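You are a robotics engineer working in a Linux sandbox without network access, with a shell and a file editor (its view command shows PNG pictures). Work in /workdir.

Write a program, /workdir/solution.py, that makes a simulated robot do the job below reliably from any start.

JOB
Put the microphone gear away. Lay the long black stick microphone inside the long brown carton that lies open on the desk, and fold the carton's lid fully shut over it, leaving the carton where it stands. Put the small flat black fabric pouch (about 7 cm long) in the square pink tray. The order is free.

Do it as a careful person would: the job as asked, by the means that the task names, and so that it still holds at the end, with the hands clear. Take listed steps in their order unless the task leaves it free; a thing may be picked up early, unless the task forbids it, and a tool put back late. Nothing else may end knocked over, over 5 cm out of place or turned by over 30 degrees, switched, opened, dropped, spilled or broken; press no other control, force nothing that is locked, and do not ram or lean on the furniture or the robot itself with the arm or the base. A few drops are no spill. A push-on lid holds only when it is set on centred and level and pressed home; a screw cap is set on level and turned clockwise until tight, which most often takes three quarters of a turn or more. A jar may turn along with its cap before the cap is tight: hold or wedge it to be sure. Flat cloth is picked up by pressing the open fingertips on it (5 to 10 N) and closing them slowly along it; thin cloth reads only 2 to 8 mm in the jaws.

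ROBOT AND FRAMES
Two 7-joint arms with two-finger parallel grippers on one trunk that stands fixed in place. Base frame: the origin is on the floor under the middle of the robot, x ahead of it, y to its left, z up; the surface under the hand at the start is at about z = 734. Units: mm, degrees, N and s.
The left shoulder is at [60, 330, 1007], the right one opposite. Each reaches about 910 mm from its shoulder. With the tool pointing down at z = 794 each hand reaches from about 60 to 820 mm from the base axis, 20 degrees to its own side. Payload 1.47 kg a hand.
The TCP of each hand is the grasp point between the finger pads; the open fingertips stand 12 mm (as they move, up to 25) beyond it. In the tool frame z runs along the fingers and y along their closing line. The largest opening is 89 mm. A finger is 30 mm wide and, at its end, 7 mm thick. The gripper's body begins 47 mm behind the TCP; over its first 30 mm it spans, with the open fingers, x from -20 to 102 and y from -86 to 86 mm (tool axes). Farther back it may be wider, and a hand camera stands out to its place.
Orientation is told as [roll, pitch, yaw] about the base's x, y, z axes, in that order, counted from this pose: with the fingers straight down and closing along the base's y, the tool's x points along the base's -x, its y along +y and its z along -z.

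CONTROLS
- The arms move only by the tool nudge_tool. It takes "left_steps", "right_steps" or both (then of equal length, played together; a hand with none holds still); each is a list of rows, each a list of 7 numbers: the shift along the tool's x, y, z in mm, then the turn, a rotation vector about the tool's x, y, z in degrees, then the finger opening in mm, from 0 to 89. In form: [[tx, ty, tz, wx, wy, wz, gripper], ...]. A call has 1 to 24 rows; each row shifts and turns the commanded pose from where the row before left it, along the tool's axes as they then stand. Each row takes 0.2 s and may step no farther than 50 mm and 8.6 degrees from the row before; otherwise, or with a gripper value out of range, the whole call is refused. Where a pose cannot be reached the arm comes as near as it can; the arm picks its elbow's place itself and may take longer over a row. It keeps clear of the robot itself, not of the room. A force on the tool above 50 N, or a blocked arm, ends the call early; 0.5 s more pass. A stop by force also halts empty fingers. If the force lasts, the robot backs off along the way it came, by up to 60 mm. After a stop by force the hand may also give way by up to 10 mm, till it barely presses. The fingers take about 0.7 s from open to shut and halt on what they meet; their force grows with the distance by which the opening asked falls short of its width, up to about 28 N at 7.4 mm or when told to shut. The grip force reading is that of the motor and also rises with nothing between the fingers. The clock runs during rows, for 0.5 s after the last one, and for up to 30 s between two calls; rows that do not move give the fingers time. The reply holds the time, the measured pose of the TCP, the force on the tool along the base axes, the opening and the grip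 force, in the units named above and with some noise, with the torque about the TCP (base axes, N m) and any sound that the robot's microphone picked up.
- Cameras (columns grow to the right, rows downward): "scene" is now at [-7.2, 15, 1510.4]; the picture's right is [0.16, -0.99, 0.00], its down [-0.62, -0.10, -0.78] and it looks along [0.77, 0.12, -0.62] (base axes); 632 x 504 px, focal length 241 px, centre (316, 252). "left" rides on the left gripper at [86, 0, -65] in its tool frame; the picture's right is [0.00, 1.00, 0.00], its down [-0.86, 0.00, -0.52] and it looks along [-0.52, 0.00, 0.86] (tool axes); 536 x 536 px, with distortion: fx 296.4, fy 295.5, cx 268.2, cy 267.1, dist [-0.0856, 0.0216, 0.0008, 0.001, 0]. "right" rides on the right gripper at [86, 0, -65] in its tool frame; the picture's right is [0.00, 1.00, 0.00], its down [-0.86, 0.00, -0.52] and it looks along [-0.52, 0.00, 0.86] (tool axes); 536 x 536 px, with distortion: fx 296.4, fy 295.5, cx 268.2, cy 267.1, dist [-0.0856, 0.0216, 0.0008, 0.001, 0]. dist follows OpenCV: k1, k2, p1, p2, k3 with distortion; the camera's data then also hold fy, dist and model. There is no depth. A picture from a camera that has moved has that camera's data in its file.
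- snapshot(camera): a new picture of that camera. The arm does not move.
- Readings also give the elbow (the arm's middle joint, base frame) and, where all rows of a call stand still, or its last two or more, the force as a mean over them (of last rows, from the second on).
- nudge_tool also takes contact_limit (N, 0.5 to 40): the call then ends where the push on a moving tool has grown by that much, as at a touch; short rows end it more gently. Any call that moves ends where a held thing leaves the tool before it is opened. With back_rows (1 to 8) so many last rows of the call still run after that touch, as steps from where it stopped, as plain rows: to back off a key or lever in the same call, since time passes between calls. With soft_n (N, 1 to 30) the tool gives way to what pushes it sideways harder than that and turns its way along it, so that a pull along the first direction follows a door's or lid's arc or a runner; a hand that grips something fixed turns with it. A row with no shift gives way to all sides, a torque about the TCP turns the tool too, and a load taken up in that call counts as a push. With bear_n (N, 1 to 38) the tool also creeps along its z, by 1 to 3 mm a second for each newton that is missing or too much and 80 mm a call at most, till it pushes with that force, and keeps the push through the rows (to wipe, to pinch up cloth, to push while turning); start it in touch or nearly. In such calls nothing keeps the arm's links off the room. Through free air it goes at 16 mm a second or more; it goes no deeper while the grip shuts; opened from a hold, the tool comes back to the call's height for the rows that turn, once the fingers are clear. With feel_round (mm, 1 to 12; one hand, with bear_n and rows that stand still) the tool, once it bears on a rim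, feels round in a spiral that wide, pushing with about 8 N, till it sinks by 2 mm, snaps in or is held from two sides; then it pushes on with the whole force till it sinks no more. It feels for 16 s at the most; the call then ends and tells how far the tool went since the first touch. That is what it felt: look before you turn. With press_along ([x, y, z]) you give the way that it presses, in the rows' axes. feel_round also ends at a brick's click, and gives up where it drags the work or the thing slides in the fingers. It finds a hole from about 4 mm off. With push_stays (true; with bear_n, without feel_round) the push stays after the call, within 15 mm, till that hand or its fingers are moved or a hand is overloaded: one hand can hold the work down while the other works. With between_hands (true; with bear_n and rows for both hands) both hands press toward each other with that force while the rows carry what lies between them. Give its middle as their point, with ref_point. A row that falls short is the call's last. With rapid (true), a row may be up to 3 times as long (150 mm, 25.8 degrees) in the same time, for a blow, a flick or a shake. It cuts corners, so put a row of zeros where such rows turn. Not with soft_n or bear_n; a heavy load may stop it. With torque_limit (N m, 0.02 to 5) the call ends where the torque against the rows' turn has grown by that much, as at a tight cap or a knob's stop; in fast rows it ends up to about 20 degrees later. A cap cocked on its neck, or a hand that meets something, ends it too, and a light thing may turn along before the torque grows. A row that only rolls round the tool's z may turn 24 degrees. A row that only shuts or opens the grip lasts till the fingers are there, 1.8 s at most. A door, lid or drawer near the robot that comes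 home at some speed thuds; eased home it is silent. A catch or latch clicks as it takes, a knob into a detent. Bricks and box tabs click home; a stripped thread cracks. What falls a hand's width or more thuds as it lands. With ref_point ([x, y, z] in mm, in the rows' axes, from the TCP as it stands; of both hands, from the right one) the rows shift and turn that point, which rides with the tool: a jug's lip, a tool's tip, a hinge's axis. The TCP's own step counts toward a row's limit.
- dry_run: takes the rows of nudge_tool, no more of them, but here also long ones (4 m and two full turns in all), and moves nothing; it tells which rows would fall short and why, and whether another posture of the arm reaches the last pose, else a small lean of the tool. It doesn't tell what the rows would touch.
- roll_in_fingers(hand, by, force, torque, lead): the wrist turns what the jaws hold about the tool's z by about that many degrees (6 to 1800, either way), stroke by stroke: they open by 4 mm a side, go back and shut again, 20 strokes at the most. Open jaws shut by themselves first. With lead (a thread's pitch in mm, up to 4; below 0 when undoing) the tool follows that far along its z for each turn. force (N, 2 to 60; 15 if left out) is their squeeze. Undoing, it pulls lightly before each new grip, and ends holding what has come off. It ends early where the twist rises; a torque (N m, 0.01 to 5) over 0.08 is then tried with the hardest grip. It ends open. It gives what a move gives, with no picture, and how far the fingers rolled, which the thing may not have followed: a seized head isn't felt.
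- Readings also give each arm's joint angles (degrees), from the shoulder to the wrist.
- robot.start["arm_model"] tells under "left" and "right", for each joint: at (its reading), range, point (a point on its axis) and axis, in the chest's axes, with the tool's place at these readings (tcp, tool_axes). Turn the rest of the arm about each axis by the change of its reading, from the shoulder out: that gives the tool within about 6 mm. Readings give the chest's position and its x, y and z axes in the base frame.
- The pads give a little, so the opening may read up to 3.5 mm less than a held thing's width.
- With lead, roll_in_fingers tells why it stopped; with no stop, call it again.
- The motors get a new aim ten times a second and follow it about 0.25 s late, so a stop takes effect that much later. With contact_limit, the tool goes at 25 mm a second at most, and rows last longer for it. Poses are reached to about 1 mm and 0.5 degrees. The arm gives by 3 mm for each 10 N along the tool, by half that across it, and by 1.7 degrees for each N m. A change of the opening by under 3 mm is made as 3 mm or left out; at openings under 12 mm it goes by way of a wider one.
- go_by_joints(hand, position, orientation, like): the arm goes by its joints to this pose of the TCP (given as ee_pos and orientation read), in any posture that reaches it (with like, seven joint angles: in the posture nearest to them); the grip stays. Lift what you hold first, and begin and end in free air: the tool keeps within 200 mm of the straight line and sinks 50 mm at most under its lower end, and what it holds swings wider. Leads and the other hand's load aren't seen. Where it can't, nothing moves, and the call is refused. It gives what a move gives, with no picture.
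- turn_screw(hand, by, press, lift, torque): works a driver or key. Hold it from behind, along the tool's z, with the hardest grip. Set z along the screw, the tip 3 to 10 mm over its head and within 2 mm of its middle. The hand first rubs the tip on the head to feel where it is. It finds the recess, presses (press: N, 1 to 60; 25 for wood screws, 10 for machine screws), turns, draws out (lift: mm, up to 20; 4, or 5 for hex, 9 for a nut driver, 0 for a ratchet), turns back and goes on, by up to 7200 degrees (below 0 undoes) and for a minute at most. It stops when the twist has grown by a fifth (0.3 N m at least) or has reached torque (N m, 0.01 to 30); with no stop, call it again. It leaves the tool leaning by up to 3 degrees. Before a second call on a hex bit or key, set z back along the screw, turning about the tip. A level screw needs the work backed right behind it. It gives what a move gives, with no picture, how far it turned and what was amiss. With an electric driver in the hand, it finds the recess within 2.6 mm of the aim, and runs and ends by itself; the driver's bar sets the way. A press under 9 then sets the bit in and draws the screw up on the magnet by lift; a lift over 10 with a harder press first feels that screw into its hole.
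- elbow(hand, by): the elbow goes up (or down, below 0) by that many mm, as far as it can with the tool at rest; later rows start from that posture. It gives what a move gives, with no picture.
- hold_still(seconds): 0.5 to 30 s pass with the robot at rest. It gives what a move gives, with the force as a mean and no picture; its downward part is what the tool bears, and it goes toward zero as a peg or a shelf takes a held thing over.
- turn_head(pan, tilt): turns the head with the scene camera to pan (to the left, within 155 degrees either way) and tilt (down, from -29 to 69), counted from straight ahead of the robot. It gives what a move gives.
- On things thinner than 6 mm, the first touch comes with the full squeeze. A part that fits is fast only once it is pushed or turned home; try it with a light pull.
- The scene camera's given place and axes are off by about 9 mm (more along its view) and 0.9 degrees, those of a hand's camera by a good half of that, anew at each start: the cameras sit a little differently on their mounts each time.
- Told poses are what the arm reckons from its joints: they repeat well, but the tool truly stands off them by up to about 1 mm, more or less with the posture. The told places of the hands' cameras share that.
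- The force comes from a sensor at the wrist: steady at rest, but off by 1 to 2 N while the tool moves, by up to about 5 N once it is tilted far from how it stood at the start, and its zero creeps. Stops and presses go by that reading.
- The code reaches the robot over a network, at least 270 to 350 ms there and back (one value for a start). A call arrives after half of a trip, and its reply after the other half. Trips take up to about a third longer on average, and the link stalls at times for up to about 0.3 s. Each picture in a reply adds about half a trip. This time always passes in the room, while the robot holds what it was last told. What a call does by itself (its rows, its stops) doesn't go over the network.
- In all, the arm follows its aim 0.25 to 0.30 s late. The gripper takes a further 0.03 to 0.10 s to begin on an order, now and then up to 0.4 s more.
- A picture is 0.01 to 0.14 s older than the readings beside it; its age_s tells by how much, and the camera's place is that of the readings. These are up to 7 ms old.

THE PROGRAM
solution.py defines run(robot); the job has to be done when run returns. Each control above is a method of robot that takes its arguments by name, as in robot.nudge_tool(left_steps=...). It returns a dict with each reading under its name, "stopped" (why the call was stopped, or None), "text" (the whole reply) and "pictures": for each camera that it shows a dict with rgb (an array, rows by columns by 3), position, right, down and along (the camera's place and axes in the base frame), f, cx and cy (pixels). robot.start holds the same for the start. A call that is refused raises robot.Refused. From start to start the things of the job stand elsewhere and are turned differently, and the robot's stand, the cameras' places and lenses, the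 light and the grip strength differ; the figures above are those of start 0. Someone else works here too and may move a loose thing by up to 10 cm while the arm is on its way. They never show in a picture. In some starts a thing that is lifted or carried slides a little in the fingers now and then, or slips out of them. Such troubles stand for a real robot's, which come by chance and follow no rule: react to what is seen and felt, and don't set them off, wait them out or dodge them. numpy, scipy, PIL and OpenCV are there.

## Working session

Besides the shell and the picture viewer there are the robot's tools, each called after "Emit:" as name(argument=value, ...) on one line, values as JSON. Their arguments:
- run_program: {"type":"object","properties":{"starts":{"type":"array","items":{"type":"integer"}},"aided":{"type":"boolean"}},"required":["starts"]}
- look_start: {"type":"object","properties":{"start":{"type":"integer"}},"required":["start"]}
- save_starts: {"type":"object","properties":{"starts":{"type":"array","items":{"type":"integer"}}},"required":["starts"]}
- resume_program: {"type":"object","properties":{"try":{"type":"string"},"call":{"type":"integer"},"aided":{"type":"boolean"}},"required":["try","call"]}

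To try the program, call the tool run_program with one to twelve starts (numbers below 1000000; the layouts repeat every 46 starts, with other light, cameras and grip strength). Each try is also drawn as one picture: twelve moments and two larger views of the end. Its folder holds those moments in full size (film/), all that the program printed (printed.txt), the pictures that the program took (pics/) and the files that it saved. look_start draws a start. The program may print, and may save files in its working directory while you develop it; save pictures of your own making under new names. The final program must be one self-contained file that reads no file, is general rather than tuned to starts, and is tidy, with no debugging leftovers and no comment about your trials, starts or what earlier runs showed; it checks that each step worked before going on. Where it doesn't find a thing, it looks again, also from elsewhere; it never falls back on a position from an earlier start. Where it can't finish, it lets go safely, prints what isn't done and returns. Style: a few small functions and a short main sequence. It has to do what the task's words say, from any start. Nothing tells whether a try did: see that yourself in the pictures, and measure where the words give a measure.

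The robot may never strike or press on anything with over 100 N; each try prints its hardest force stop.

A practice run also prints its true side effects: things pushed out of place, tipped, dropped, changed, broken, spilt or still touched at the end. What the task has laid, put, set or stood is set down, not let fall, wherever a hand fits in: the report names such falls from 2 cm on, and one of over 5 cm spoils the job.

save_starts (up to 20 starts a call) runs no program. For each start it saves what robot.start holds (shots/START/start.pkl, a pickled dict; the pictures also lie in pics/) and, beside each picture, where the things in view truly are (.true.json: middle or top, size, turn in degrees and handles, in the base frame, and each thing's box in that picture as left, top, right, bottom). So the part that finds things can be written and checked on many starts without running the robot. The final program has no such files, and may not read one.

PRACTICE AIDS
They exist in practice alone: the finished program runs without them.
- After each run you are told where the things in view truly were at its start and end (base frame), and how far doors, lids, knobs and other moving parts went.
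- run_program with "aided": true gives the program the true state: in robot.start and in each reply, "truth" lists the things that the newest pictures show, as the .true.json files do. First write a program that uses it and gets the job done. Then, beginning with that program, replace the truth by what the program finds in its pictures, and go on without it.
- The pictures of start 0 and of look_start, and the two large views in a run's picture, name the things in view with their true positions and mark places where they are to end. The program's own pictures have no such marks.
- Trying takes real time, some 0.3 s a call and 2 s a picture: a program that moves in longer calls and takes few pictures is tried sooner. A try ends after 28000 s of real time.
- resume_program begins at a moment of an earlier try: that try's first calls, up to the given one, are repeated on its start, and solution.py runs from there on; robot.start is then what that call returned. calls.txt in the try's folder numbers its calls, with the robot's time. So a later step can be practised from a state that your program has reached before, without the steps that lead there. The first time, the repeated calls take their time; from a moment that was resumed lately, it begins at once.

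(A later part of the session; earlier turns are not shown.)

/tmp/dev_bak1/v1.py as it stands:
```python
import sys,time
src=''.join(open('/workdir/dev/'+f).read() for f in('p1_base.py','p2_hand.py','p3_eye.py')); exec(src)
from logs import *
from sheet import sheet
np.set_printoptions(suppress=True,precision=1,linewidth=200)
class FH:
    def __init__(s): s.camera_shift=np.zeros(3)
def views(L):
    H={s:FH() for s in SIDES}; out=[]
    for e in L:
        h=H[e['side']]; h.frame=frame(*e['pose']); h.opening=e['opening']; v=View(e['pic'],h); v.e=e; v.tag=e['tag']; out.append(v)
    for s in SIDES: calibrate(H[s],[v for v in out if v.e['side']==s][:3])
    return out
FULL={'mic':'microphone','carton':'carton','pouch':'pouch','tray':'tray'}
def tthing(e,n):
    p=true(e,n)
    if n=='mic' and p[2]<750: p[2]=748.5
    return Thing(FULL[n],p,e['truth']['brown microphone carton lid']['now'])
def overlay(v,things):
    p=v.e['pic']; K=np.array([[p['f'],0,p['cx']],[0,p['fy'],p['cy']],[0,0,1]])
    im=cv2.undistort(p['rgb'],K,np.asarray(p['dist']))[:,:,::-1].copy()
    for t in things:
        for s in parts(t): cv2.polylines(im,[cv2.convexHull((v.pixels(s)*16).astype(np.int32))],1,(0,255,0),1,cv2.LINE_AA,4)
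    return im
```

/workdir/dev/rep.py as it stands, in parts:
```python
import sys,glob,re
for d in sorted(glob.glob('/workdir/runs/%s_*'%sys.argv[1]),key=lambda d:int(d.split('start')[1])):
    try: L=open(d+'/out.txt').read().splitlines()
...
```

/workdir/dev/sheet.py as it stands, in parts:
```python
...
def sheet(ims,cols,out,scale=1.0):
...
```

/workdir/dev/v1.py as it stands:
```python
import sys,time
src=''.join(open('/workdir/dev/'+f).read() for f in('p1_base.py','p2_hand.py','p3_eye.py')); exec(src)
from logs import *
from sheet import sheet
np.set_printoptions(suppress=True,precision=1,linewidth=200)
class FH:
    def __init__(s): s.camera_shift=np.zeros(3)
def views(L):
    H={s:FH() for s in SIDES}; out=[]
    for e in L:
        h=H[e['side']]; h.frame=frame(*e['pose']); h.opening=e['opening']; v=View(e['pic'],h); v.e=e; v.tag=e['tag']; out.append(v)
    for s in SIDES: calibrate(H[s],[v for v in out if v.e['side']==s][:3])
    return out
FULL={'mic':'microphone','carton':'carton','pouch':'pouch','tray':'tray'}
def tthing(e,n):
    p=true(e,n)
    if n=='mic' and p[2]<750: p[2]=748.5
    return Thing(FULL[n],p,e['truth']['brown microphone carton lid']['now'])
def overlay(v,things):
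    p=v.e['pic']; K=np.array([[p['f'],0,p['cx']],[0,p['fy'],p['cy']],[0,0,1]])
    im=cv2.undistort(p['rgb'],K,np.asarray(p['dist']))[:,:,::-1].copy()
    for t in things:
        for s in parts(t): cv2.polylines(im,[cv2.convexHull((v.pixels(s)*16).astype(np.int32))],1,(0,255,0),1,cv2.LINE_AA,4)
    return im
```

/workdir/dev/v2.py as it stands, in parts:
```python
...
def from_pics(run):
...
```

Emit:
run_program(starts=[138,142,146,147,152,153,154,157,160,161,173,174])

```text
start 138: the program ran to its end; ended at 212 s after 101 calls; force stops 0; side effects: none; picture: runs/018_start138/film.png
truly, at the start (base frame, mm): shotgun microphone middle [594.0, -107.0, 748.0], turned 1.0 degrees; brown microphone carton middle [556.0, 337.0, 752.0], turned 60.0 degrees; black microphone pouch middle [613.0, -177.0, 754.0], turned -15.0 degrees; pink tray top [800.0, -170.0, 737.0], turned -90.0 degrees; brown microphone carton lid middle [513.0, 362.0, 802.0], turned to 120.0 degrees (shut 0.0, open 170.0); gain dial middle [772.0, -44.0, 775.0], turned to 120.0 degrees (shut 0.0, open 240.0); recorder power switch middle [770.0, 22.0, 768.0], slid to 0.0 (shut 0.0, open 12.0); record key middle [786.0, -16.0, 766.0], slid to -0.0 (shut 0.0, open 2.0); voice recorder middle [810.0, -10.0, 749.0], turned -90.0 degrees; pink tray middle [800.0, -170.0, 749.0], turned -90.0 degrees; desk microphone plug middle [856.0, 20.0, 771.0], turned -90.0 degrees; memory card middle [856.0, -34.0, 751.0], turned -90.0 degrees; tester key middle [758.0, 253.0, 754.0], slid to -0.0 (shut 0.0, open 2.0); battery tester middle [785.0, 270.0, 748.0], turned -90.0 degrees
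truly, at the end (base frame, mm): brown microphone carton middle [555.0, 338.0, 752.0], turned 59.0 degrees; black microphone pouch middle [785.0, -172.0, 758.0], turned -90.0 degrees; pink tray top [800.0, -170.0, 737.0], turned -90.0 degrees; brown microphone carton lid middle [555.0, 338.0, 771.0], turned to -0.0 degrees (shut 0.0, open 170.0); ink pad middle [590.0, -600.0, 742.0], turned -90.0 degrees; rubber stamp middle [620.0, -420.0, 773.0], turned -80.0 degrees
truly, parts that move: brown microphone carton lid turns from 0 (shut) to 170 (open) degrees: 120 at the start, -0 to 120.3 on the way, -0 at the end; gain dial turns from 0 (shut) to 240 (open) degrees: 120 at the start, 120 to 120 on the way, 120 at the end; recorder power switch slides from 0 (shut) to 12 (open) mm: 0 at the start, 0 to 0 on the way, 0 at the end; record key slides from 0 (shut) to 2 (open) mm: -0 at the start, -0 to -0 on the way, -0 at the end; tester key slides from 0 (shut) to 2 (open) mm: -0 at the start, -0 to -0 on the way, -0 at the end; battery charger switch slides from 0 (shut) to 12 (open) mm: 0 at the start, 0 to 0 on the way, 0 at the end; spare microphone box lid turns from 0 (shut) to 170 (open) degrees: -0 at the start, -0 to -0 on the way, -0 at the end; stapler arm turns from 0 (shut) to 9 (open) degrees: -0 at the start, -0 to -0 on the way, -0 at the end
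Done.

start 142: the program ran to its end; ended at 210 s after 100 calls; force stops 0; side effects: none; picture: runs/018_start142/film.png
truly, at the start (base frame, mm): shotgun microphone middle [518.0, -55.0, 748.0], turned 0.0 degrees; brown microphone carton middle [563.0, 245.0, 752.0], turned -60.0 degrees; black microphone pouch middle [641.0, 15.0, 754.0], turned 82.0 degrees; pink tray top [750.0, -170.0, 737.0], turned -90.0 degrees; brown microphone carton lid middle [606.0, 270.0, 802.0], turned to 120.0 degrees (shut 0.0, open 170.0)
truly, at the end (base frame, mm): brown microphone carton middle [562.0, 245.0, 752.0], turned -60.0 degrees; black microphone pouch middle [735.0, -171.0, 758.0], turned 90.0 degrees; pink tray top [751.0, -170.0, 737.0], turned -90.0 degrees; brown microphone carton lid middle [562.0, 245.0, 771.0], turned to -0.0 degrees (shut 0.0, open 170.0); rubber stamp middle [570.0, -420.0, 773.0], turned -80.0 degrees; ink pad middle [540.0, -600.0, 742.0], turned -90.0 degrees
truly, parts that move: brown microphone carton lid turns from 0 (shut) to 170 (open) degrees: 120 at the start, -0 to 121.3 on the way, -0 at the end; tester key slides from 0 (shut) to 2 (open) mm: -0 at the start, -0 to -0 on the way, -0 at the end; recorder power switch slides from 0 (shut) to 12 (open) mm: 0 at the start, 0 to 0 on the way, 0 at the end; record key slides from 0 (shut) to 2 (open) mm: -0 at the start, -0 to -0 on the way, -0 at the end; gain dial turns from 0 (shut) to 240 (open) degrees: 120 at the start, 120 to 120 on the way, 120 at the end; battery charger switch slides from 0 (shut) to 12 (open) mm: 0 at the start, 0 to 0 on the way, 0 at the end; spare microphone box lid turns from 0 (shut) to 170 (open) degrees: -0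 at the start, -0 to -0 on the way, -0 at the end; stapler arm turns from 0 (shut) to 9 (open) degrees: -0 at the start, -0 to -0 on the way, -0 at the end
Done.

start 146: the program ran to its end; ended at 204 s after 100 calls; force stops 0; side effects: none; picture: runs/018_start146/film.png
truly, at the start (base frame, mm): shotgun microphone middle [604.0, -88.0, 748.0], turned 137.0 degrees; brown microphone carton middle [680.0, 140.0, 752.0], turned 88.0 degrees; black microphone pouch middle [513.0, 39.0, 754.0], turned -169.0 degrees; pink tray top [800.0, -120.0, 737.0], turned -90.0 degrees; brown microphone carton lid middle [630.0, 141.0, 802.0], turned to 120.0 degrees (shut 0.0, open 170.0); tester key middle [758.0, 303.0, 754.0], slid to -0.0 (shut 0.0, open 2.0); battery tester middle [785.0, 320.0, 748.0], turned -90.0 degrees
truly, at the end (base frame, mm): brown microphone carton middle [680.0, 140.0, 752.0], turned 88.0 degrees; black microphone pouch middle [788.0, -120.0, 758.0], turned 120.0 degrees; pink tray top [800.0, -120.0, 737.0], turned -90.0 degrees; brown microphone carton lid middle [680.0, 140.0, 771.0], turned to -0.0 degrees (shut 0.0, open 170.0); ink pad middle [590.0, -550.0, 742.0], turned -90.0 degrees; rubber stamp middle [620.0, -370.0, 773.0], turned -80.0 degrees
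truly, parts that move: brown microphone carton lid turns from 0 (shut) to 170 (open) degrees: 120 at the start, -0 to 120.9 on the way, -0 at the end; tester key slides from 0 (shut) to 2 (open) mm: -0 at the start, -0 to -0 on the way, -0 at the end; recorder power switch slides from 0 (shut) to 12 (open) mm: 0 at the start, 0 to 0 on the way, 0 at the end; gain dial turns from 0 (shut) to 240 (open) degrees: 120 at the start, 120 to 120 on the way, 120 at the end; record key slides from 0 (shut) to 2 (open) mm: -0 at the start, -0 to -0 on the way, -0 at the end; spare microphone box lid turns from 0 (shut) to 170 (open) degrees: -0 at the start, -0 to -0 on the way, -0 at the end; stapler arm turns from 0 (shut) to 9 (open) degrees: -0 at the start, -0 to -0 on the way, -0 at the end; microphone head turns from 0 (shut) to 60 (open) degrees: 0 at the start, 0 to 0 on the way, 0 at the end
Done.

start 147: the program ran to its end; ended at 214 s after 101 calls; force stops 0; side effects: none; picture: runs/018_start147/film.png
truly, at the start (base frame, mm): shotgun microphone middle [569.0, 5.0, 748.0], turned 72.0 degrees; brown microphone carton middle [527.0, 268.0, 752.0], turned -126.0 degrees; black microphone pouch middle [445.0, 54.0, 754.0], turned 122.0 degrees; pink tray top [750.0, -220.0, 737.0], turned -90.0 degrees; brown microphone carton lid middle [567.0, 238.0, 802.0], turned to 120.0 degrees (shut 0.0, open 170.0); rechargeable battery middle [697.0, 450.0, 745.0], turned -94.0 degrees; tester key middle [708.0, 203.0, 754.0], slid to -0.0 (shut 0.0, open 2.0); rechargeable battery middle [735.0, 450.0, 745.0], turned -90.0 degrees; battery dish middle [735.0, 450.0, 740.0], turned -90.0 degrees; gain dial middle [722.0, -94.0, 775.0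], turned to 120.0 degrees (shut 0.0, open 240.0); battery charger switch middle [780.0, 356.0, 758.0], slid to 0.0 (shut 0.0, open 12.0); recorder power switch middle [720.0, -28.0, 768.0], slid to 0.0 (shut 0.0, open 12.0); battery tester middle [735.0, 220.0, 748.0], turned -90.0 degrees
truly, at the end (base frame, mm): brown microphone carton middle [527.0, 268.0, 752.0], turned -126.0 degrees; black microphone pouch middle [736.0, -223.0, 758.0], turned 90.0 degrees; pink tray top [750.0, -220.0, 737.0], turned -90.0 degrees; brown microphone carton lid middle [527.0, 268.0, 771.0], turned to -0.0 degrees (shut 0.0, open 170.0); rubber stamp middle [570.0, -470.0, 773.0], turned -80.0 degrees; ink pad middle [540.0, -650.0, 742.0], turned -90.0 degrees
truly, parts that move: brown microphone carton lid turns from 0 (shut) to 170 (open) degrees: 120 at the start, -0 to 120.3 on the way, -0 at the end; tester key slides from 0 (shut) to 2 (open) mm: -0 at the start, -0 to -0 on the way, -0 at the end; gain dial turns from 0 (shut) to 240 (open) degrees: 120 at the start, 120 to 120 on the way, 120 at the end; battery charger switch slides from 0 (shut) to 12 (open) mm: 0 at the start, 0 to 0 on the way, 0 at the end; recorder power switch slides from 0 (shut) to 12 (open) mm: 0 at the start, 0 to 0 on the way, 0 at the end; record key slides from 0 (shut) to 2 (open) mm: -0 at the start, -0 to -0 on the way, -0 at the end; spare microphone box lid turns from 0 (shut) to 170 (open) degrees: -0 at the start, -0 to -0 on the way, -0 at the end; stapler arm turns from 0 (shut) to 9 (open) degrees: -0 at the start, -0 to -0 on the way, -0 at the end
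Done.

start 152: the program ran to its end; ended at 208 s after 101 calls; force stops 0; side effects: none; picture: runs/018_start152/film.png
truly, at the start (base frame, mm): shotgun microphone middle [533.0, -223.0, 748.0], turned 108.0 degrees; brown microphone carton middle [637.0, 95.0, 752.0], turned -79.0 degrees; black microphone pouch middle [505.0, 121.0, 754.0], turned -163.0 degrees; pink tray top [800.0, -170.0, 737.0], turned -90.0 degrees; brown microphone carton lid middle [686.0, 105.0, 802.0], turned to 120.0 degrees (shut 0.0, open 170.0); rubber stamp middle [620.0, -420.0, 773.0], turned -80.0 degrees; tester key middle [758.0, 253.0, 754.0], slid to -0.0 (shut 0.0, open 2.0)
truly, at the end (base frame, mm): brown microphone carton middle [637.0, 95.0, 752.0], turned -79.0 degrees; black microphone pouch middle [787.0, -172.0, 758.0], turned 90.0 degrees; pink tray top [801.0, -170.0, 737.0], turned -90.0 degrees; brown microphone carton lid middle [637.0, 95.0, 771.0], turned to -0.0 degrees (shut 0.0, open 170.0); ink pad middle [590.0, -600.0, 742.0], turned -90.0 degrees; rubber stamp middle [620.0, -420.0, 773.0], turned -80.0 degrees
truly, parts that move: brown microphone carton lid turns from 0 (shut) to 170 (open) degrees: 120 at the start, -0 to 121.2 on the way, -0 at the end; tester key slides from 0 (shut) to 2 (open) mm: -0 at the start, -0 to -0 on the way, -0 at the end; recorder power switch slides from 0 (shut) to 12 (open) mm: 0 at the start, 0 to 0 on the way, 0 at the end; record key slides from 0 (shut) to 2 (open) mm: -0 at the start, -0 to -0 on the way, -0 at the end; gain dial turns from 0 (shut) to 240 (open) degrees: 120 at the start, 120 to 120 on the way, 120 at the end; battery charger switch slides from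 0 (shut) to 12 (open) mm: 0 at the start, 0 to 0 on the way, 0 at the end; spare microphone box lid turns from 0 (shut) to 170 (open) degrees: -0 at the start, -0 to -0 on the way, -0 at the end; stapler arm turns from 0 (shut) to 9 (open) degrees: -0 at the start, -0 to -0 on the way, -0 at the end
Done.

start 153: the program ran to its end; ended at 207 s after 100 calls; force stops 0; side effects: none; picture: runs/018_start153/film.png
truly, at the start (base frame, mm): shotgun microphone middle [514.0, -5.0, 748.0], turned -179.0 degrees; brown microphone carton middle [452.0, 171.0, 752.0], turned -14.0 degrees; black microphone pouch middle [422.0, -92.0, 754.0], turned 104.0 degrees; pink tray top [700.0, -120.0, 737.0], turned -90.0 degrees; brown microphone carton lid middle [464.0, 220.0, 802.0], turned to 120.0 degrees (shut 0.0, open 170.0); gain dial middle [672.0, 6.0, 775.0], turned to 120.0 degrees (shut 0.0, open 240.0); tester key middle [658.0, 303.0, 754.0], slid to -0.0 (shut 0.0, open 2.0); recorder power switch middle [670.0, 72.0, 768.0], slid to 0.0 (shut 0.0, open 12.0); record key middle [686.0, 34.0, 766.0], slid to -0.0 (shut 0.0, open 2.0)
truly, at the end (base frame, mm): brown microphone carton middle [453.0, 171.0, 752.0], turned -14.0 degrees; black microphone pouch middle [682.0, -116.0, 758.0], turned 118.0 degrees; pink tray top [697.0, -116.0, 737.0], turned -93.0 degrees; brown microphone carton lid middle [453.0, 171.0, 771.0], turned to -0.0 degrees (shut 0.0, open 170.0); ink pad middle [490.0, -550.0, 742.0], turned -90.0 degrees; rubber stamp middle [520.0, -370.0, 773.0], turned -80.0 degrees
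truly, parts that move: brown microphone carton lid turns from 0 (shut) to 170 (open) degrees: 120 at the start, -0 to 121.3 on the way, -0 at the end; gain dial turns from 0 (shut) to 240 (open) degrees: 120 at the start, 120 to 120 on the way, 120 at the end; tester key slides from 0 (shut) to 2 (open) mm: -0 at the start, -0 to -0 on the way, -0 at the end; recorder power switch slides from 0 (shut) to 12 (open) mm: 0 at the start, 0 to 0 on the way, 0 at the end; record key slides from 0 (shut) to 2 (open) mm: -0 at the start, -0 to -0 on the way, -0 at the end; spare microphone box lid turns from 0 (shut) to 170 (open) degrees: -0 at the start, -0 to -0 on the way, -0 at the end; stapler arm turns from 0 (shut) to 9 (open) degrees: -0 at the start, -0 to -0 on the way, -0 at the end; battery charger switch slides from 0 (shut) to 12 (open) mm: 0 at the start, 0 to 0 on the way, 0 at the end
Done.

start 154: the program ran to its end; ended at 213 s after 100 calls; force stops 0; side effects: none; picture: runs/018_start154/film.png
truly, at the start (base frame, mm): shotgun microphone middle [421.0, -102.0, 748.0], turned 35.0 degrees; brown microphone carton middle [508.0, 265.0, 752.0], turned -120.0 degrees; black microphone pouch middle [499.0, 101.0, 754.0], turned 52.0 degrees; pink tray top [700.0, -170.0, 737.0], turned -90.0 degrees; brown microphone carton lid middle [551.0, 240.0, 802.0], turned to 120.0 degrees (shut 0.0, open 170.0); gain dial middle [672.0, -44.0, 775.0], turned to 120.0 degrees (shut 0.0, open 240.0); rechargeable battery middle [647.0, 500.0, 745.0], turned -94.0 degrees; recorder power switch middle [670.0, 22.0, 768.0], slid to 0.0 (shut 0.0, open 12.0); record key middle [686.0, -16.0, 766.0], slid to -0.0 (shut 0.0, open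 2.0); rechargeable battery middle [685.0, 500.0, 745.0], turned -90.0 degrees; battery dish middle [685.0, 500.0, 740.0], turned -90.0 degrees; battery charger switch middle [730.0, 406.0, 758.0], slid to 0.0 (shut 0.0, open 12.0); pink tray middle [700.0, -170.0, 749.0], turned -90.0 degrees; voice recorder middle [710.0, -10.0, 749.0], turned -90.0 degrees; tester key middle [658.0, 253.0, 754.0], slid to -0.0 (shut 0.0, open 2.0); rechargeable battery middle [723.0, 500.0, 745.0], turned -86.0 degrees
truly, at the end (base frame, mm): brown microphone carton middle [511.0, 264.0, 752.0], turned -120.0 degrees; black microphone pouch middle [684.0, -172.0, 758.0], turned 91.0 degrees; pink tray top [700.0, -170.0, 737.0], turned -90.0 degrees; brown microphone carton lid middle [511.0, 264.0, 771.0], turned to -0.0 degrees (shut 0.0, open 170.0); rubber stamp middle [520.0, -420.0, 773.0], turned -80.0 degrees; ink pad middle [490.0, -600.0, 742.0], turned -90.0 degrees
truly, parts that move: brown microphone carton lid turns from 0 (shut) to 170 (open) degrees: 120 at the start, -0 to 121.7 on the way, -0 at the end; gain dial turns from 0 (shut) to 240 (open) degrees: 120 at the start, 120 to 120 on the way, 120 at the end; recorder power switch slides from 0 (shut) to 12 (open) mm: 0 at the start, 0 to 0 on the way, 0 at the end; record key slides from 0 (shut) to 2 (open) mm: -0 at the start, -0 to -0 on the way, -0 at the end; battery charger switch slides from 0 (shut) to 12 (open) mm: 0 at the start, 0 to 0 on the way, 0 at the end; tester key slides from 0 (shut) to 2 (open) mm: -0 at the start, -0 to -0 on the way, -0 at the end; spare microphone box lid turns from 0 (shut) to 170 (open) degrees: -0 at the start, -0 to -0 on the way, -0 at the end; stapler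 arm turns from 0 (shut) to 9 (open) degrees: -0 at the start, -0 to -0 on the way, -0 at the end
Done.

start 157: the program ran to its end; ended at 205 s after 100 calls; force stops 0; side effects: none; picture: runs/018_start157/film.png
truly, at the start (base frame, mm): shotgun microphone middle [416.0, -200.0, 748.0], turned -96.0 degrees; brown microphone carton middle [450.0, 82.0, 752.0], turned -94.0 degrees; black microphone pouch middle [574.0, -35.0, 754.0], turned 93.0 degrees; pink tray top [750.0, -120.0, 737.0], turned -90.0 degrees; brown microphone carton lid middle [500.0, 78.0, 802.0], turned to 120.0 degrees (shut 0.0, open 170.0); recorder power switch middle [720.0, 72.0, 768.0], slid to 0.0 (shut 0.0, open 12.0); tester key middle [708.0, 303.0, 754.0], slid to -0.0 (shut 0.0, open 2.0); rubber stamp middle [570.0, -370.0, 773.0], turned -80.0 degrees
truly, at the end (base frame, mm): brown microphone carton middle [451.0, 82.0, 752.0], turned -94.0 degrees; black microphone pouch middle [736.0, -120.0, 758.0], turned 120.0 degrees; pink tray top [751.0, -120.0, 737.0], turned -90.0 degrees; brown microphone carton lid middle [451.0, 82.0, 771.0], turned to -0.0 degrees (shut 0.0, open 170.0); ink pad middle [540.0, -550.0, 742.0], turned -90.0 degrees; rubber stamp middle [570.0, -370.0, 773.0], turned -80.0 degrees
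truly, parts that move: brown microphone carton lid turns from 0 (shut) to 170 (open) degrees: 120 at the start, -0 to 121.2 on the way, -0 at the end; recorder power switch slides from 0 (shut) to 12 (open) mm: 0 at the start, 0 to 0 on the way, 0 at the end; tester key slides from 0 (shut) to 2 (open) mm: -0 at the start, -0 to -0 on the way, -0 at the end; label printer power button slides from 0 (shut) to 2 (open) mm: -0 at the start, -0 to -0 on the way, -0 at the end; record key slides from 0 (shut) to 2 (open) mm: -0 at the start, -0 to -0 on the way, -0 at the end; gain dial turns from 0 (shut) to 240 (open) degrees: 120 at the start, 120 to 120 on the way, 120 at the end; microphone head turns from 0 (shut) to 60 (open) degrees: 0 at the start, 0 to 0 on the way, 0 at the end; spare microphone box lid turns from 0 (shut) to 170 (open) degrees: -0 at the start, -0 to -0 on the way, -0 at the end
Done.

start 160: the program ran to its end; ended at 204 s after 101 calls; force stops 0; side effects: none; picture: runs/018_start160/film.png
truly, at the start (base frame, mm): shotgun microphone middle [416.0, -153.0, 748.0], turned -172.0 degrees; brown microphone carton middle [519.0, 131.0, 752.0], turned -54.0 degrees; black microphone pouch middle [569.0, -203.0, 754.0], turned 176.0 degrees; pink tray top [700.0, -220.0, 737.0], turned -90.0 degrees; brown microphone carton lid middle [560.0, 160.0, 802.0], turned to 120.0 degrees (shut 0.0, open 170.0); gain dial middle [672.0, -94.0, 775.0], turned to 120.0 degrees (shut 0.0, open 240.0); recorder power switch middle [670.0, -28.0, 768.0], slid to 0.0 (shut 0.0, open 12.0); record key middle [686.0, -66.0, 766.0], slid to -0.0 (shut 0.0, open 2.0); pink tray middle [700.0, -220.0, 749.0], turned -90.0 degrees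; voice recorder middle [710.0, -60.0, 749.0], turned -90.0 degrees; tester key middle [658.0, 203.0, 754.0], slid to -0.0 (shut 0.0, open 2.0); desk microphone plug middle [756.0, -30.0, 771.0], turned -90.0 degrees; memory card middle [756.0, -84.0, 751.0], turned -90.0 degrees; battery tester middle [685.0, 220.0, 748.0], turned -90.0 degrees; spare microphone box lid middle [680.0, -380.0, 763.0], turned to -0.0 degrees (shut 0.0, open 170.0); rubber stamp middle [520.0, -470.0, 773.0], turned -80.0 degrees
truly, at the end (base frame, mm): brown microphone carton middle [520.0, 132.0, 752.0], turned -55.0 degrees; black microphone pouch middle [688.0, -221.0, 758.0], turned 91.0 degrees; pink tray top [701.0, -220.0, 737.0], turned -90.0 degrees; brown microphone carton lid middle [520.0, 132.0, 771.0], turned to -0.0 degrees (shut 0.0, open 170.0); rubber stamp middle [520.0, -470.0, 773.0], turned -80.0 degrees; ink pad middle [490.0, -650.0, 742.0], turned -90.0 degrees; rechargeable battery middle [647.0, 450.0, 745.0], turned -94.0 degrees
truly, parts that move: brown microphone carton lid turns from 0 (shut) to 170 (open) degrees: 120 at the start, -0 to 121.5 on the way, -0 at the end; gain dial turns from 0 (shut) to 240 (open) degrees: 120 at the start, 120 to 120 on the way, 120 at the end; recorder power switch slides from 0 (shut) to 12 (open) mm: 0 at the start, 0 to 0 on the way, 0 at the end; record key slides from 0 (shut) to 2 (open) mm: -0 at the start, -0 to -0 on the way, -0 at the end; tester key slides from 0 (shut) to 2 (open) mm: -0 at the start, -0 to -0 on the way, -0 at the end; spare microphone box lid turns from 0 (shut) to 170 (open) degrees: -0 at the start, -0 to -0 on the way, -0 at the end; battery charger switch slides from 0 (shut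) to 12 (open) mm: 0 at the start, 0 to 0 on the way, 0 at the end; microphone head turns from 0 (shut) to 60 (open) degrees: 0 at the start, 0 to 0 on the way, 0 at the end
Done.

start 161: the program ran to its end; ended at 205 s after 100 calls; force stops 0; side effects: none; picture: runs/018_start161/film.png
truly, at the start (base frame, mm): shotgun microphone middle [534.0, -106.0, 748.0], turned -114.0 degrees; brown microphone carton middle [403.0, 180.0, 752.0], turned 103.0 degrees; black microphone pouch middle [563.0, 100.0, 754.0], turned 80.0 degrees; pink tray top [700.0, -120.0, 737.0], turned -90.0 degrees; brown microphone carton lid middle [354.0, 168.0, 802.0], turned to 120.0 degrees (shut 0.0, open 170.0); gain dial middle [672.0, 6.0, 775.0], turned to 120.0 degrees (shut 0.0, open 240.0); recorder power switch middle [670.0, 72.0, 768.0], slid to 0.0 (shut 0.0, open 12.0); record key middle [686.0, 34.0, 766.0], slid to -0.0 (shut 0.0, open 2.0); pink tray middle [700.0, -120.0, 749.0], turned -90.0 degrees; voice recorder middle [710.0, 40.0, 749.0], turned -90.0 degrees; desk microphone plug middle [756.0, 70.0, 771.0], turned -90.0 degrees; memory card middle [756.0, 16.0, 751.0], turned -90.0 degrees; spare microphone box lid middle [680.0, -280.0, 763.0], turned to -0.0 degrees (shut 0.0, open 170.0); rubber stamp middle [520.0, -370.0, 773.0], turned -80.0 degrees; spare lavalier microphone box middle [680.0, -280.0, 748.0], turned -98.0 degrees; tester key middle [658.0, 303.0, 754.0], slid to -0.0 (shut 0.0, open 2.0)
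truly, at the end (base frame, mm): brown microphone carton middle [403.0, 180.0, 752.0], turned 103.0 degrees; black microphone pouch middle [686.0, -122.0, 758.0], turned 120.0 degrees; pink tray top [700.0, -120.0, 737.0], turned -90.0 degrees; brown microphone carton lid middle [403.0, 180.0, 771.0], turned to -0.0 degrees (shut 0.0, open 170.0); ink pad middle [490.0, -550.0, 742.0], turned -90.0 degrees; rubber stamp middle [520.0, -370.0, 773.0], turned -80.0 degrees
truly, parts that move: brown microphone carton lid turns from 0 (shut) to 170 (open) degrees: 120 at the start, -0 to 121.4 on the way, -0 at the end; gain dial turns from 0 (shut) to 240 (open) degrees: 120 at the start, 120 to 120 on the way, 120 at the end; recorder power switch slides from 0 (shut) to 12 (open) mm: 0 at the start, 0 to 0 on the way, 0 at the end; record key slides from 0 (shut) to 2 (open) mm: -0 at the start, -0 to -0 on the way, -0 at the end; spare microphone box lid turns from 0 (shut) to 170 (open) degrees: -0 at the start, -0 to -0 on the way, -0 at the end; tester key slides from 0 (shut) to 2 (open) mm: -0 at the start, -0 to -0 on the way, -0 at the end; stapler arm turns from 0 (shut) to 9 (open) degrees: -0 at the start, -0 to -0 on the way, -0 at the end; battery charger switch slides from 0 (shut) to 12 (open) mm: 0 at the start, 0 to 0 on the way, 0 at the end
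Done.

start 173: the program ran to its end; ended at 208 s after 100 calls; force stops 0; side effects: none; picture: runs/018_start173/film.png
truly, at the start (base frame, mm): shotgun microphone middle [447.0, -206.0, 748.0], turned -110.0 degrees; brown microphone carton middle [448.0, 292.0, 752.0], turned -176.0 degrees; black microphone pouch middle [350.0, -83.0, 754.0], turned -3.0 degrees; pink tray top [700.0, -170.0, 737.0], turned -90.0 degrees; brown microphone carton lid middle [452.0, 242.0, 802.0], turned to 120.0 degrees (shut 0.0, open 170.0); gain dial middle [672.0, -44.0, 775.0], turned to 120.0 degrees (shut 0.0, open 240.0); record key middle [686.0, -16.0, 766.0], slid to -0.0 (shut 0.0, open 2.0); recorder power switch middle [670.0, 22.0, 768.0], slid to 0.0 (shut 0.0, open 12.0); pink tray middle [700.0, -170.0, 749.0], turned -90.0 degrees; voice recorder middle [710.0, -10.0, 749.0], turned -90.0 degrees; desk microphone plug middle [756.0, 20.0, 771.0], turned -90.0 degrees; memory card middle [756.0, -34.0, 751.0], turned -90.0 degrees; spare microphone box lid middle [680.0, -330.0, 763.0], turned to -0.0 degrees (shut 0.0, open 170.0); spare lavalier microphone box middle [680.0, -330.0, 748.0], turned -98.0 degrees; rubber stamp middle [520.0, -420.0, 773.0], turned -80.0 degrees; tester key middle [658.0, 253.0, 754.0], slid to -0.0 (shut 0.0, open 2.0)
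truly, at the end (base frame, mm): brown microphone carton middle [448.0, 292.0, 752.0], turned -176.0 degrees; black microphone pouch middle [686.0, -170.0, 758.0], turned -90.0 degrees; pink tray top [700.0, -170.0, 737.0], turned -90.0 degrees; brown microphone carton lid middle [448.0, 292.0, 771.0], turned to -0.0 degrees (shut 0.0, open 170.0); rubber stamp middle [520.0, -420.0, 773.0], turned -80.0 degrees; ink pad middle [490.0, -600.0, 742.0], turned -90.0 degrees; rechargeable battery middle [647.0, 500.0, 745.0], turned -94.0 degrees
truly, parts that move: brown microphone carton lid turns from 0 (shut) to 170 (open) degrees: 120 at the start, -0 to 120.1 on the way, -0 at the end; gain dial turns from 0 (shut) to 240 (open) degrees: 120 at the start, 120 to 120 on the way, 120 at the end; record key slides from 0 (shut) to 2 (open) mm: -0 at the start, -0 to -0 on the way, -0 at the end; recorder power switch slides from 0 (shut) to 12 (open) mm: 0 at the start, 0 to 0 on the way, 0 at the end; spare microphone box lid turns from 0 (shut) to 170 (open) degrees: -0 at the start, -0 to -0 on the way, -0 at the end; tester key slides from 0 (shut) to 2 (open) mm: -0 at the start, -0 to -0 on the way, -0 at the end; stapler arm turns from 0 (shut) to 9 (open) degrees: -0 at the start, -0 to -0 on the way, -0 at the end; battery charger switch slides from 0 (shut) to 12 (open) mm: 0 at the start, 0 to 0 on the way, 0 at the end
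Done.

start 174: the program ran to its end; ended at 211 s after 100 calls; force stops 0; side effects: none; picture: runs/018_start174/film.png
truly, at the start (base frame, mm): shotgun microphone middle [485.0, -204.0, 748.0], turned -160.0 degrees; brown microphone carton middle [533.0, 303.0, 752.0], turned 114.0 degrees; black microphone pouch middle [505.0, -87.0, 754.0], turned -175.0 degrees; pink tray top [700.0, -120.0, 737.0], turned -90.0 degrees; brown microphone carton lid middle [487.0, 282.0, 802.0], turned to 120.0 degrees (shut 0.0, open 170.0); tester key middle [658.0, 303.0, 754.0], slid to -0.0 (shut 0.0, open 2.0); rechargeable battery middle [647.0, 550.0, 745.0], turned -94.0 degrees; battery tester middle [685.0, 320.0, 748.0], turned -90.0 degrees; gain dial middle [672.0, 6.0, 775.0], turned to 120.0 degrees (shut 0.0, open 240.0); battery charger switch middle [730.0, 456.0, 758.0], slid to 0.0 (shut 0.0, open 12.0); rechargeable battery middle [685.0, 550.0, 745.0], turned -90.0 degrees; battery dish middle [685.0, 550.0, 740.0], turned -90.0 degrees; recorder power switch middle [670.0, 72.0, 768.0], slid to 0.0 (shut 0.0, open 12.0); record key middle [686.0, 34.0, 766.0], slid to -0.0 (shut 0.0, open 2.0); rechargeable battery middle [723.0, 550.0, 745.0], turned -86.0 degrees; battery charger middle [770.0, 450.0, 749.0], turned -90.0 degrees
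truly, at the end (base frame, mm): brown microphone carton middle [533.0, 303.0, 752.0], turned 114.0 degrees; black microphone pouch middle [688.0, -120.0, 758.0], turned 120.0 degrees; pink tray top [700.0, -120.0, 737.0], turned -90.0 degrees; brown microphone carton lid middle [533.0, 303.0, 771.0], turned to -0.0 degrees (shut 0.0, open 170.0); ink pad middle [490.0, -550.0, 742.0], turned -90.0 degrees; rubber stamp middle [520.0, -370.0, 773.0], turned -80.0 degrees
truly, parts that move: brown microphone carton lid turns from 0 (shut) to 170 (open) degrees: 120 at the start, -0 to 120.3 on the way, -0 at the end; tester key slides from 0 (shut) to 2 (open) mm: -0 at the start, -0 to -0 on the way, -0 at the end; gain dial turns from 0 (shut) to 240 (open) degrees: 120 at the start, 120 to 120 on the way, 120 at the end; battery charger switch slides from 0 (shut) to 12 (open) mm: 0 at the start, 0 to 0 on the way, 0 at the end; recorder power switch slides from 0 (shut) to 12 (open) mm: 0 at the start, 0 to 0 on the way, 0 at the end; record key slides from 0 (shut) to 2 (open) mm: -0 at the start, -0 to -0 on the way, -0 at the end; spare microphone box lid turns from 0 (shut) to 170 (open) degrees: -0 at the start, -0 to -0 on the way, -0 at the end; stapler arm turns from 0 (shut) to 9 (open) degrees: -0 at the start, -0 to -0 on the way, -0 at the end
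Done.
```

```bash
cd /workdir/dev; cat > t25.py <<'EOF'
# per try: the carton in the last close-up before the lid is swept, and the final scene picture
from v2 import *
ims=[]
for run in sorted(glob.glob('/workdir/runs/%s_*'%sys.argv[1])):
    L=from_pics(run.split('/')[-1]); near=[e for e in L if e['tag']=='near']
    groups=[]
    for e in L[2:]:
        if not groups or groups[-1][0]['tag']!=e['tag']: groups.append([])
        groups[-1].append(e)
    lid=[g for g in groups if g[0]['tag']=='near' and len(g)==2][-1][0]
    a=cv2.resize(lid['pic']['rgb'][:400,40:496,::-1],None,fx=.55,fy=.55,interpolation=cv2.INTER_AREA).copy()
    b=cv2.imread(sorted(glob.glob(run+'/film/*'))[11]); h,w=b.shape[:2]
    b=cv2.resize(b[int(.2*h):int(.72*h),int(.25*w):int(.8*w)],(a.shape[1],a.shape[0]),interpolation=cv2.INTER_AREA)
    cv2.putText(a,run.split('start')[-1],(3,16),0,0.6,(0,0,255),2); ims+=[a,b]
sheet(ims,6,'a.png')
EOF
ls ../runs/018_start138/film; python t25.py 018
```

```text
00_0s.png
01_19s.png
02_35s.png
03_54s.png
04_71s.png
05_82s.png
06_101s.png
07_114s.png
08_135s.png
09_163s.png
10_185s.png
11_212s.png
```

View /workdir/dev/a.png

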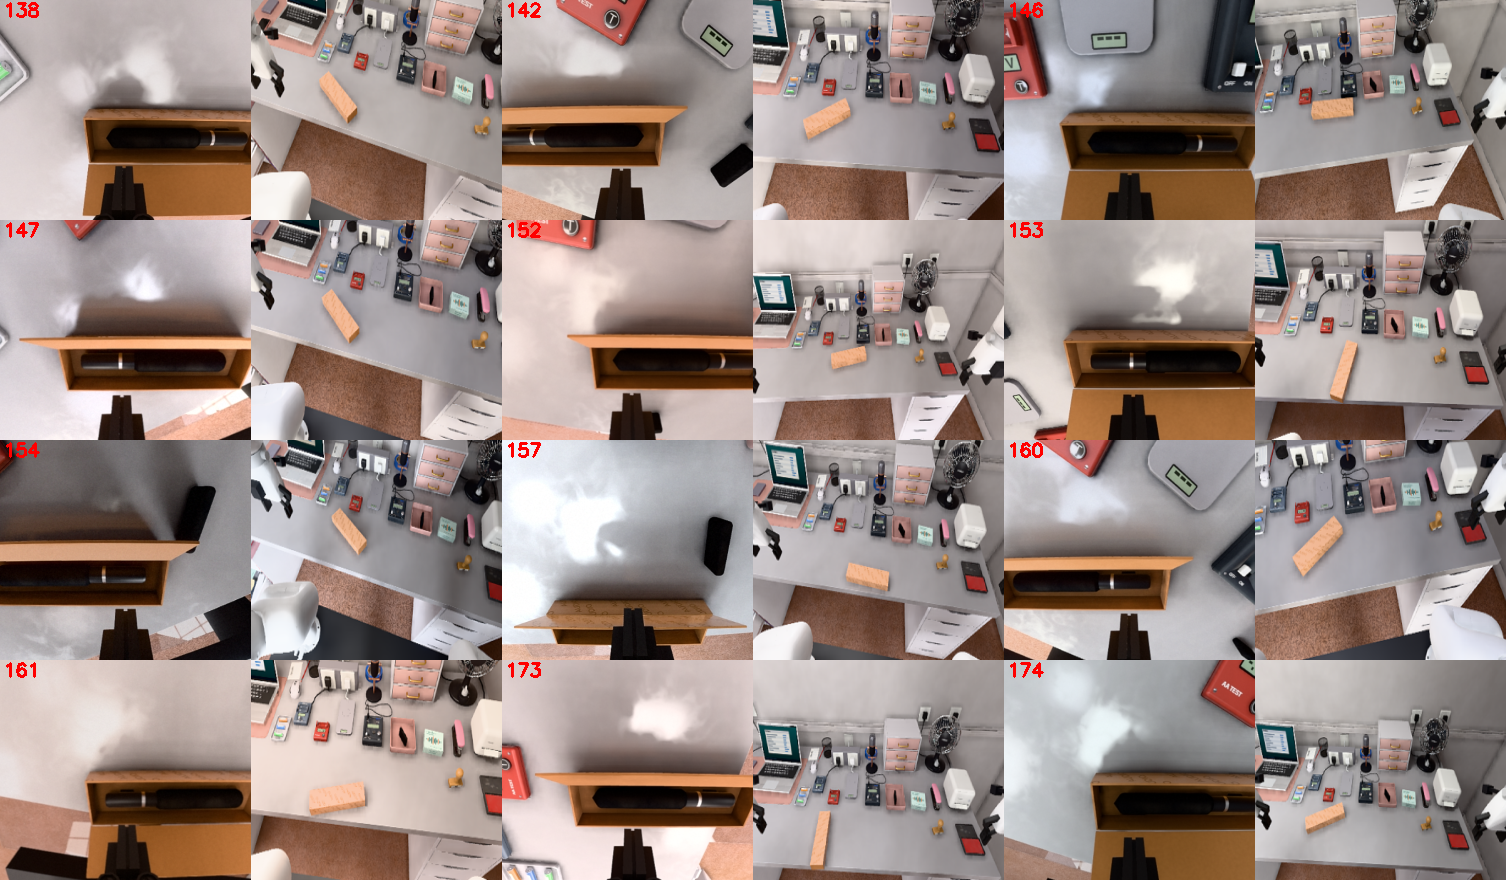

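```bash
cd /workdir/dev; python - <<'EOF'
from v2 import *
L=from_pics('018_start157'); S=[e for e in L if e['tag']=='survey']
sheet([S[k]['pic']['rgb'][:400,:,::-1].copy() for k in (4,6,12)],3,'a.png',0.8)
EOF
```

```text
(no output)
```

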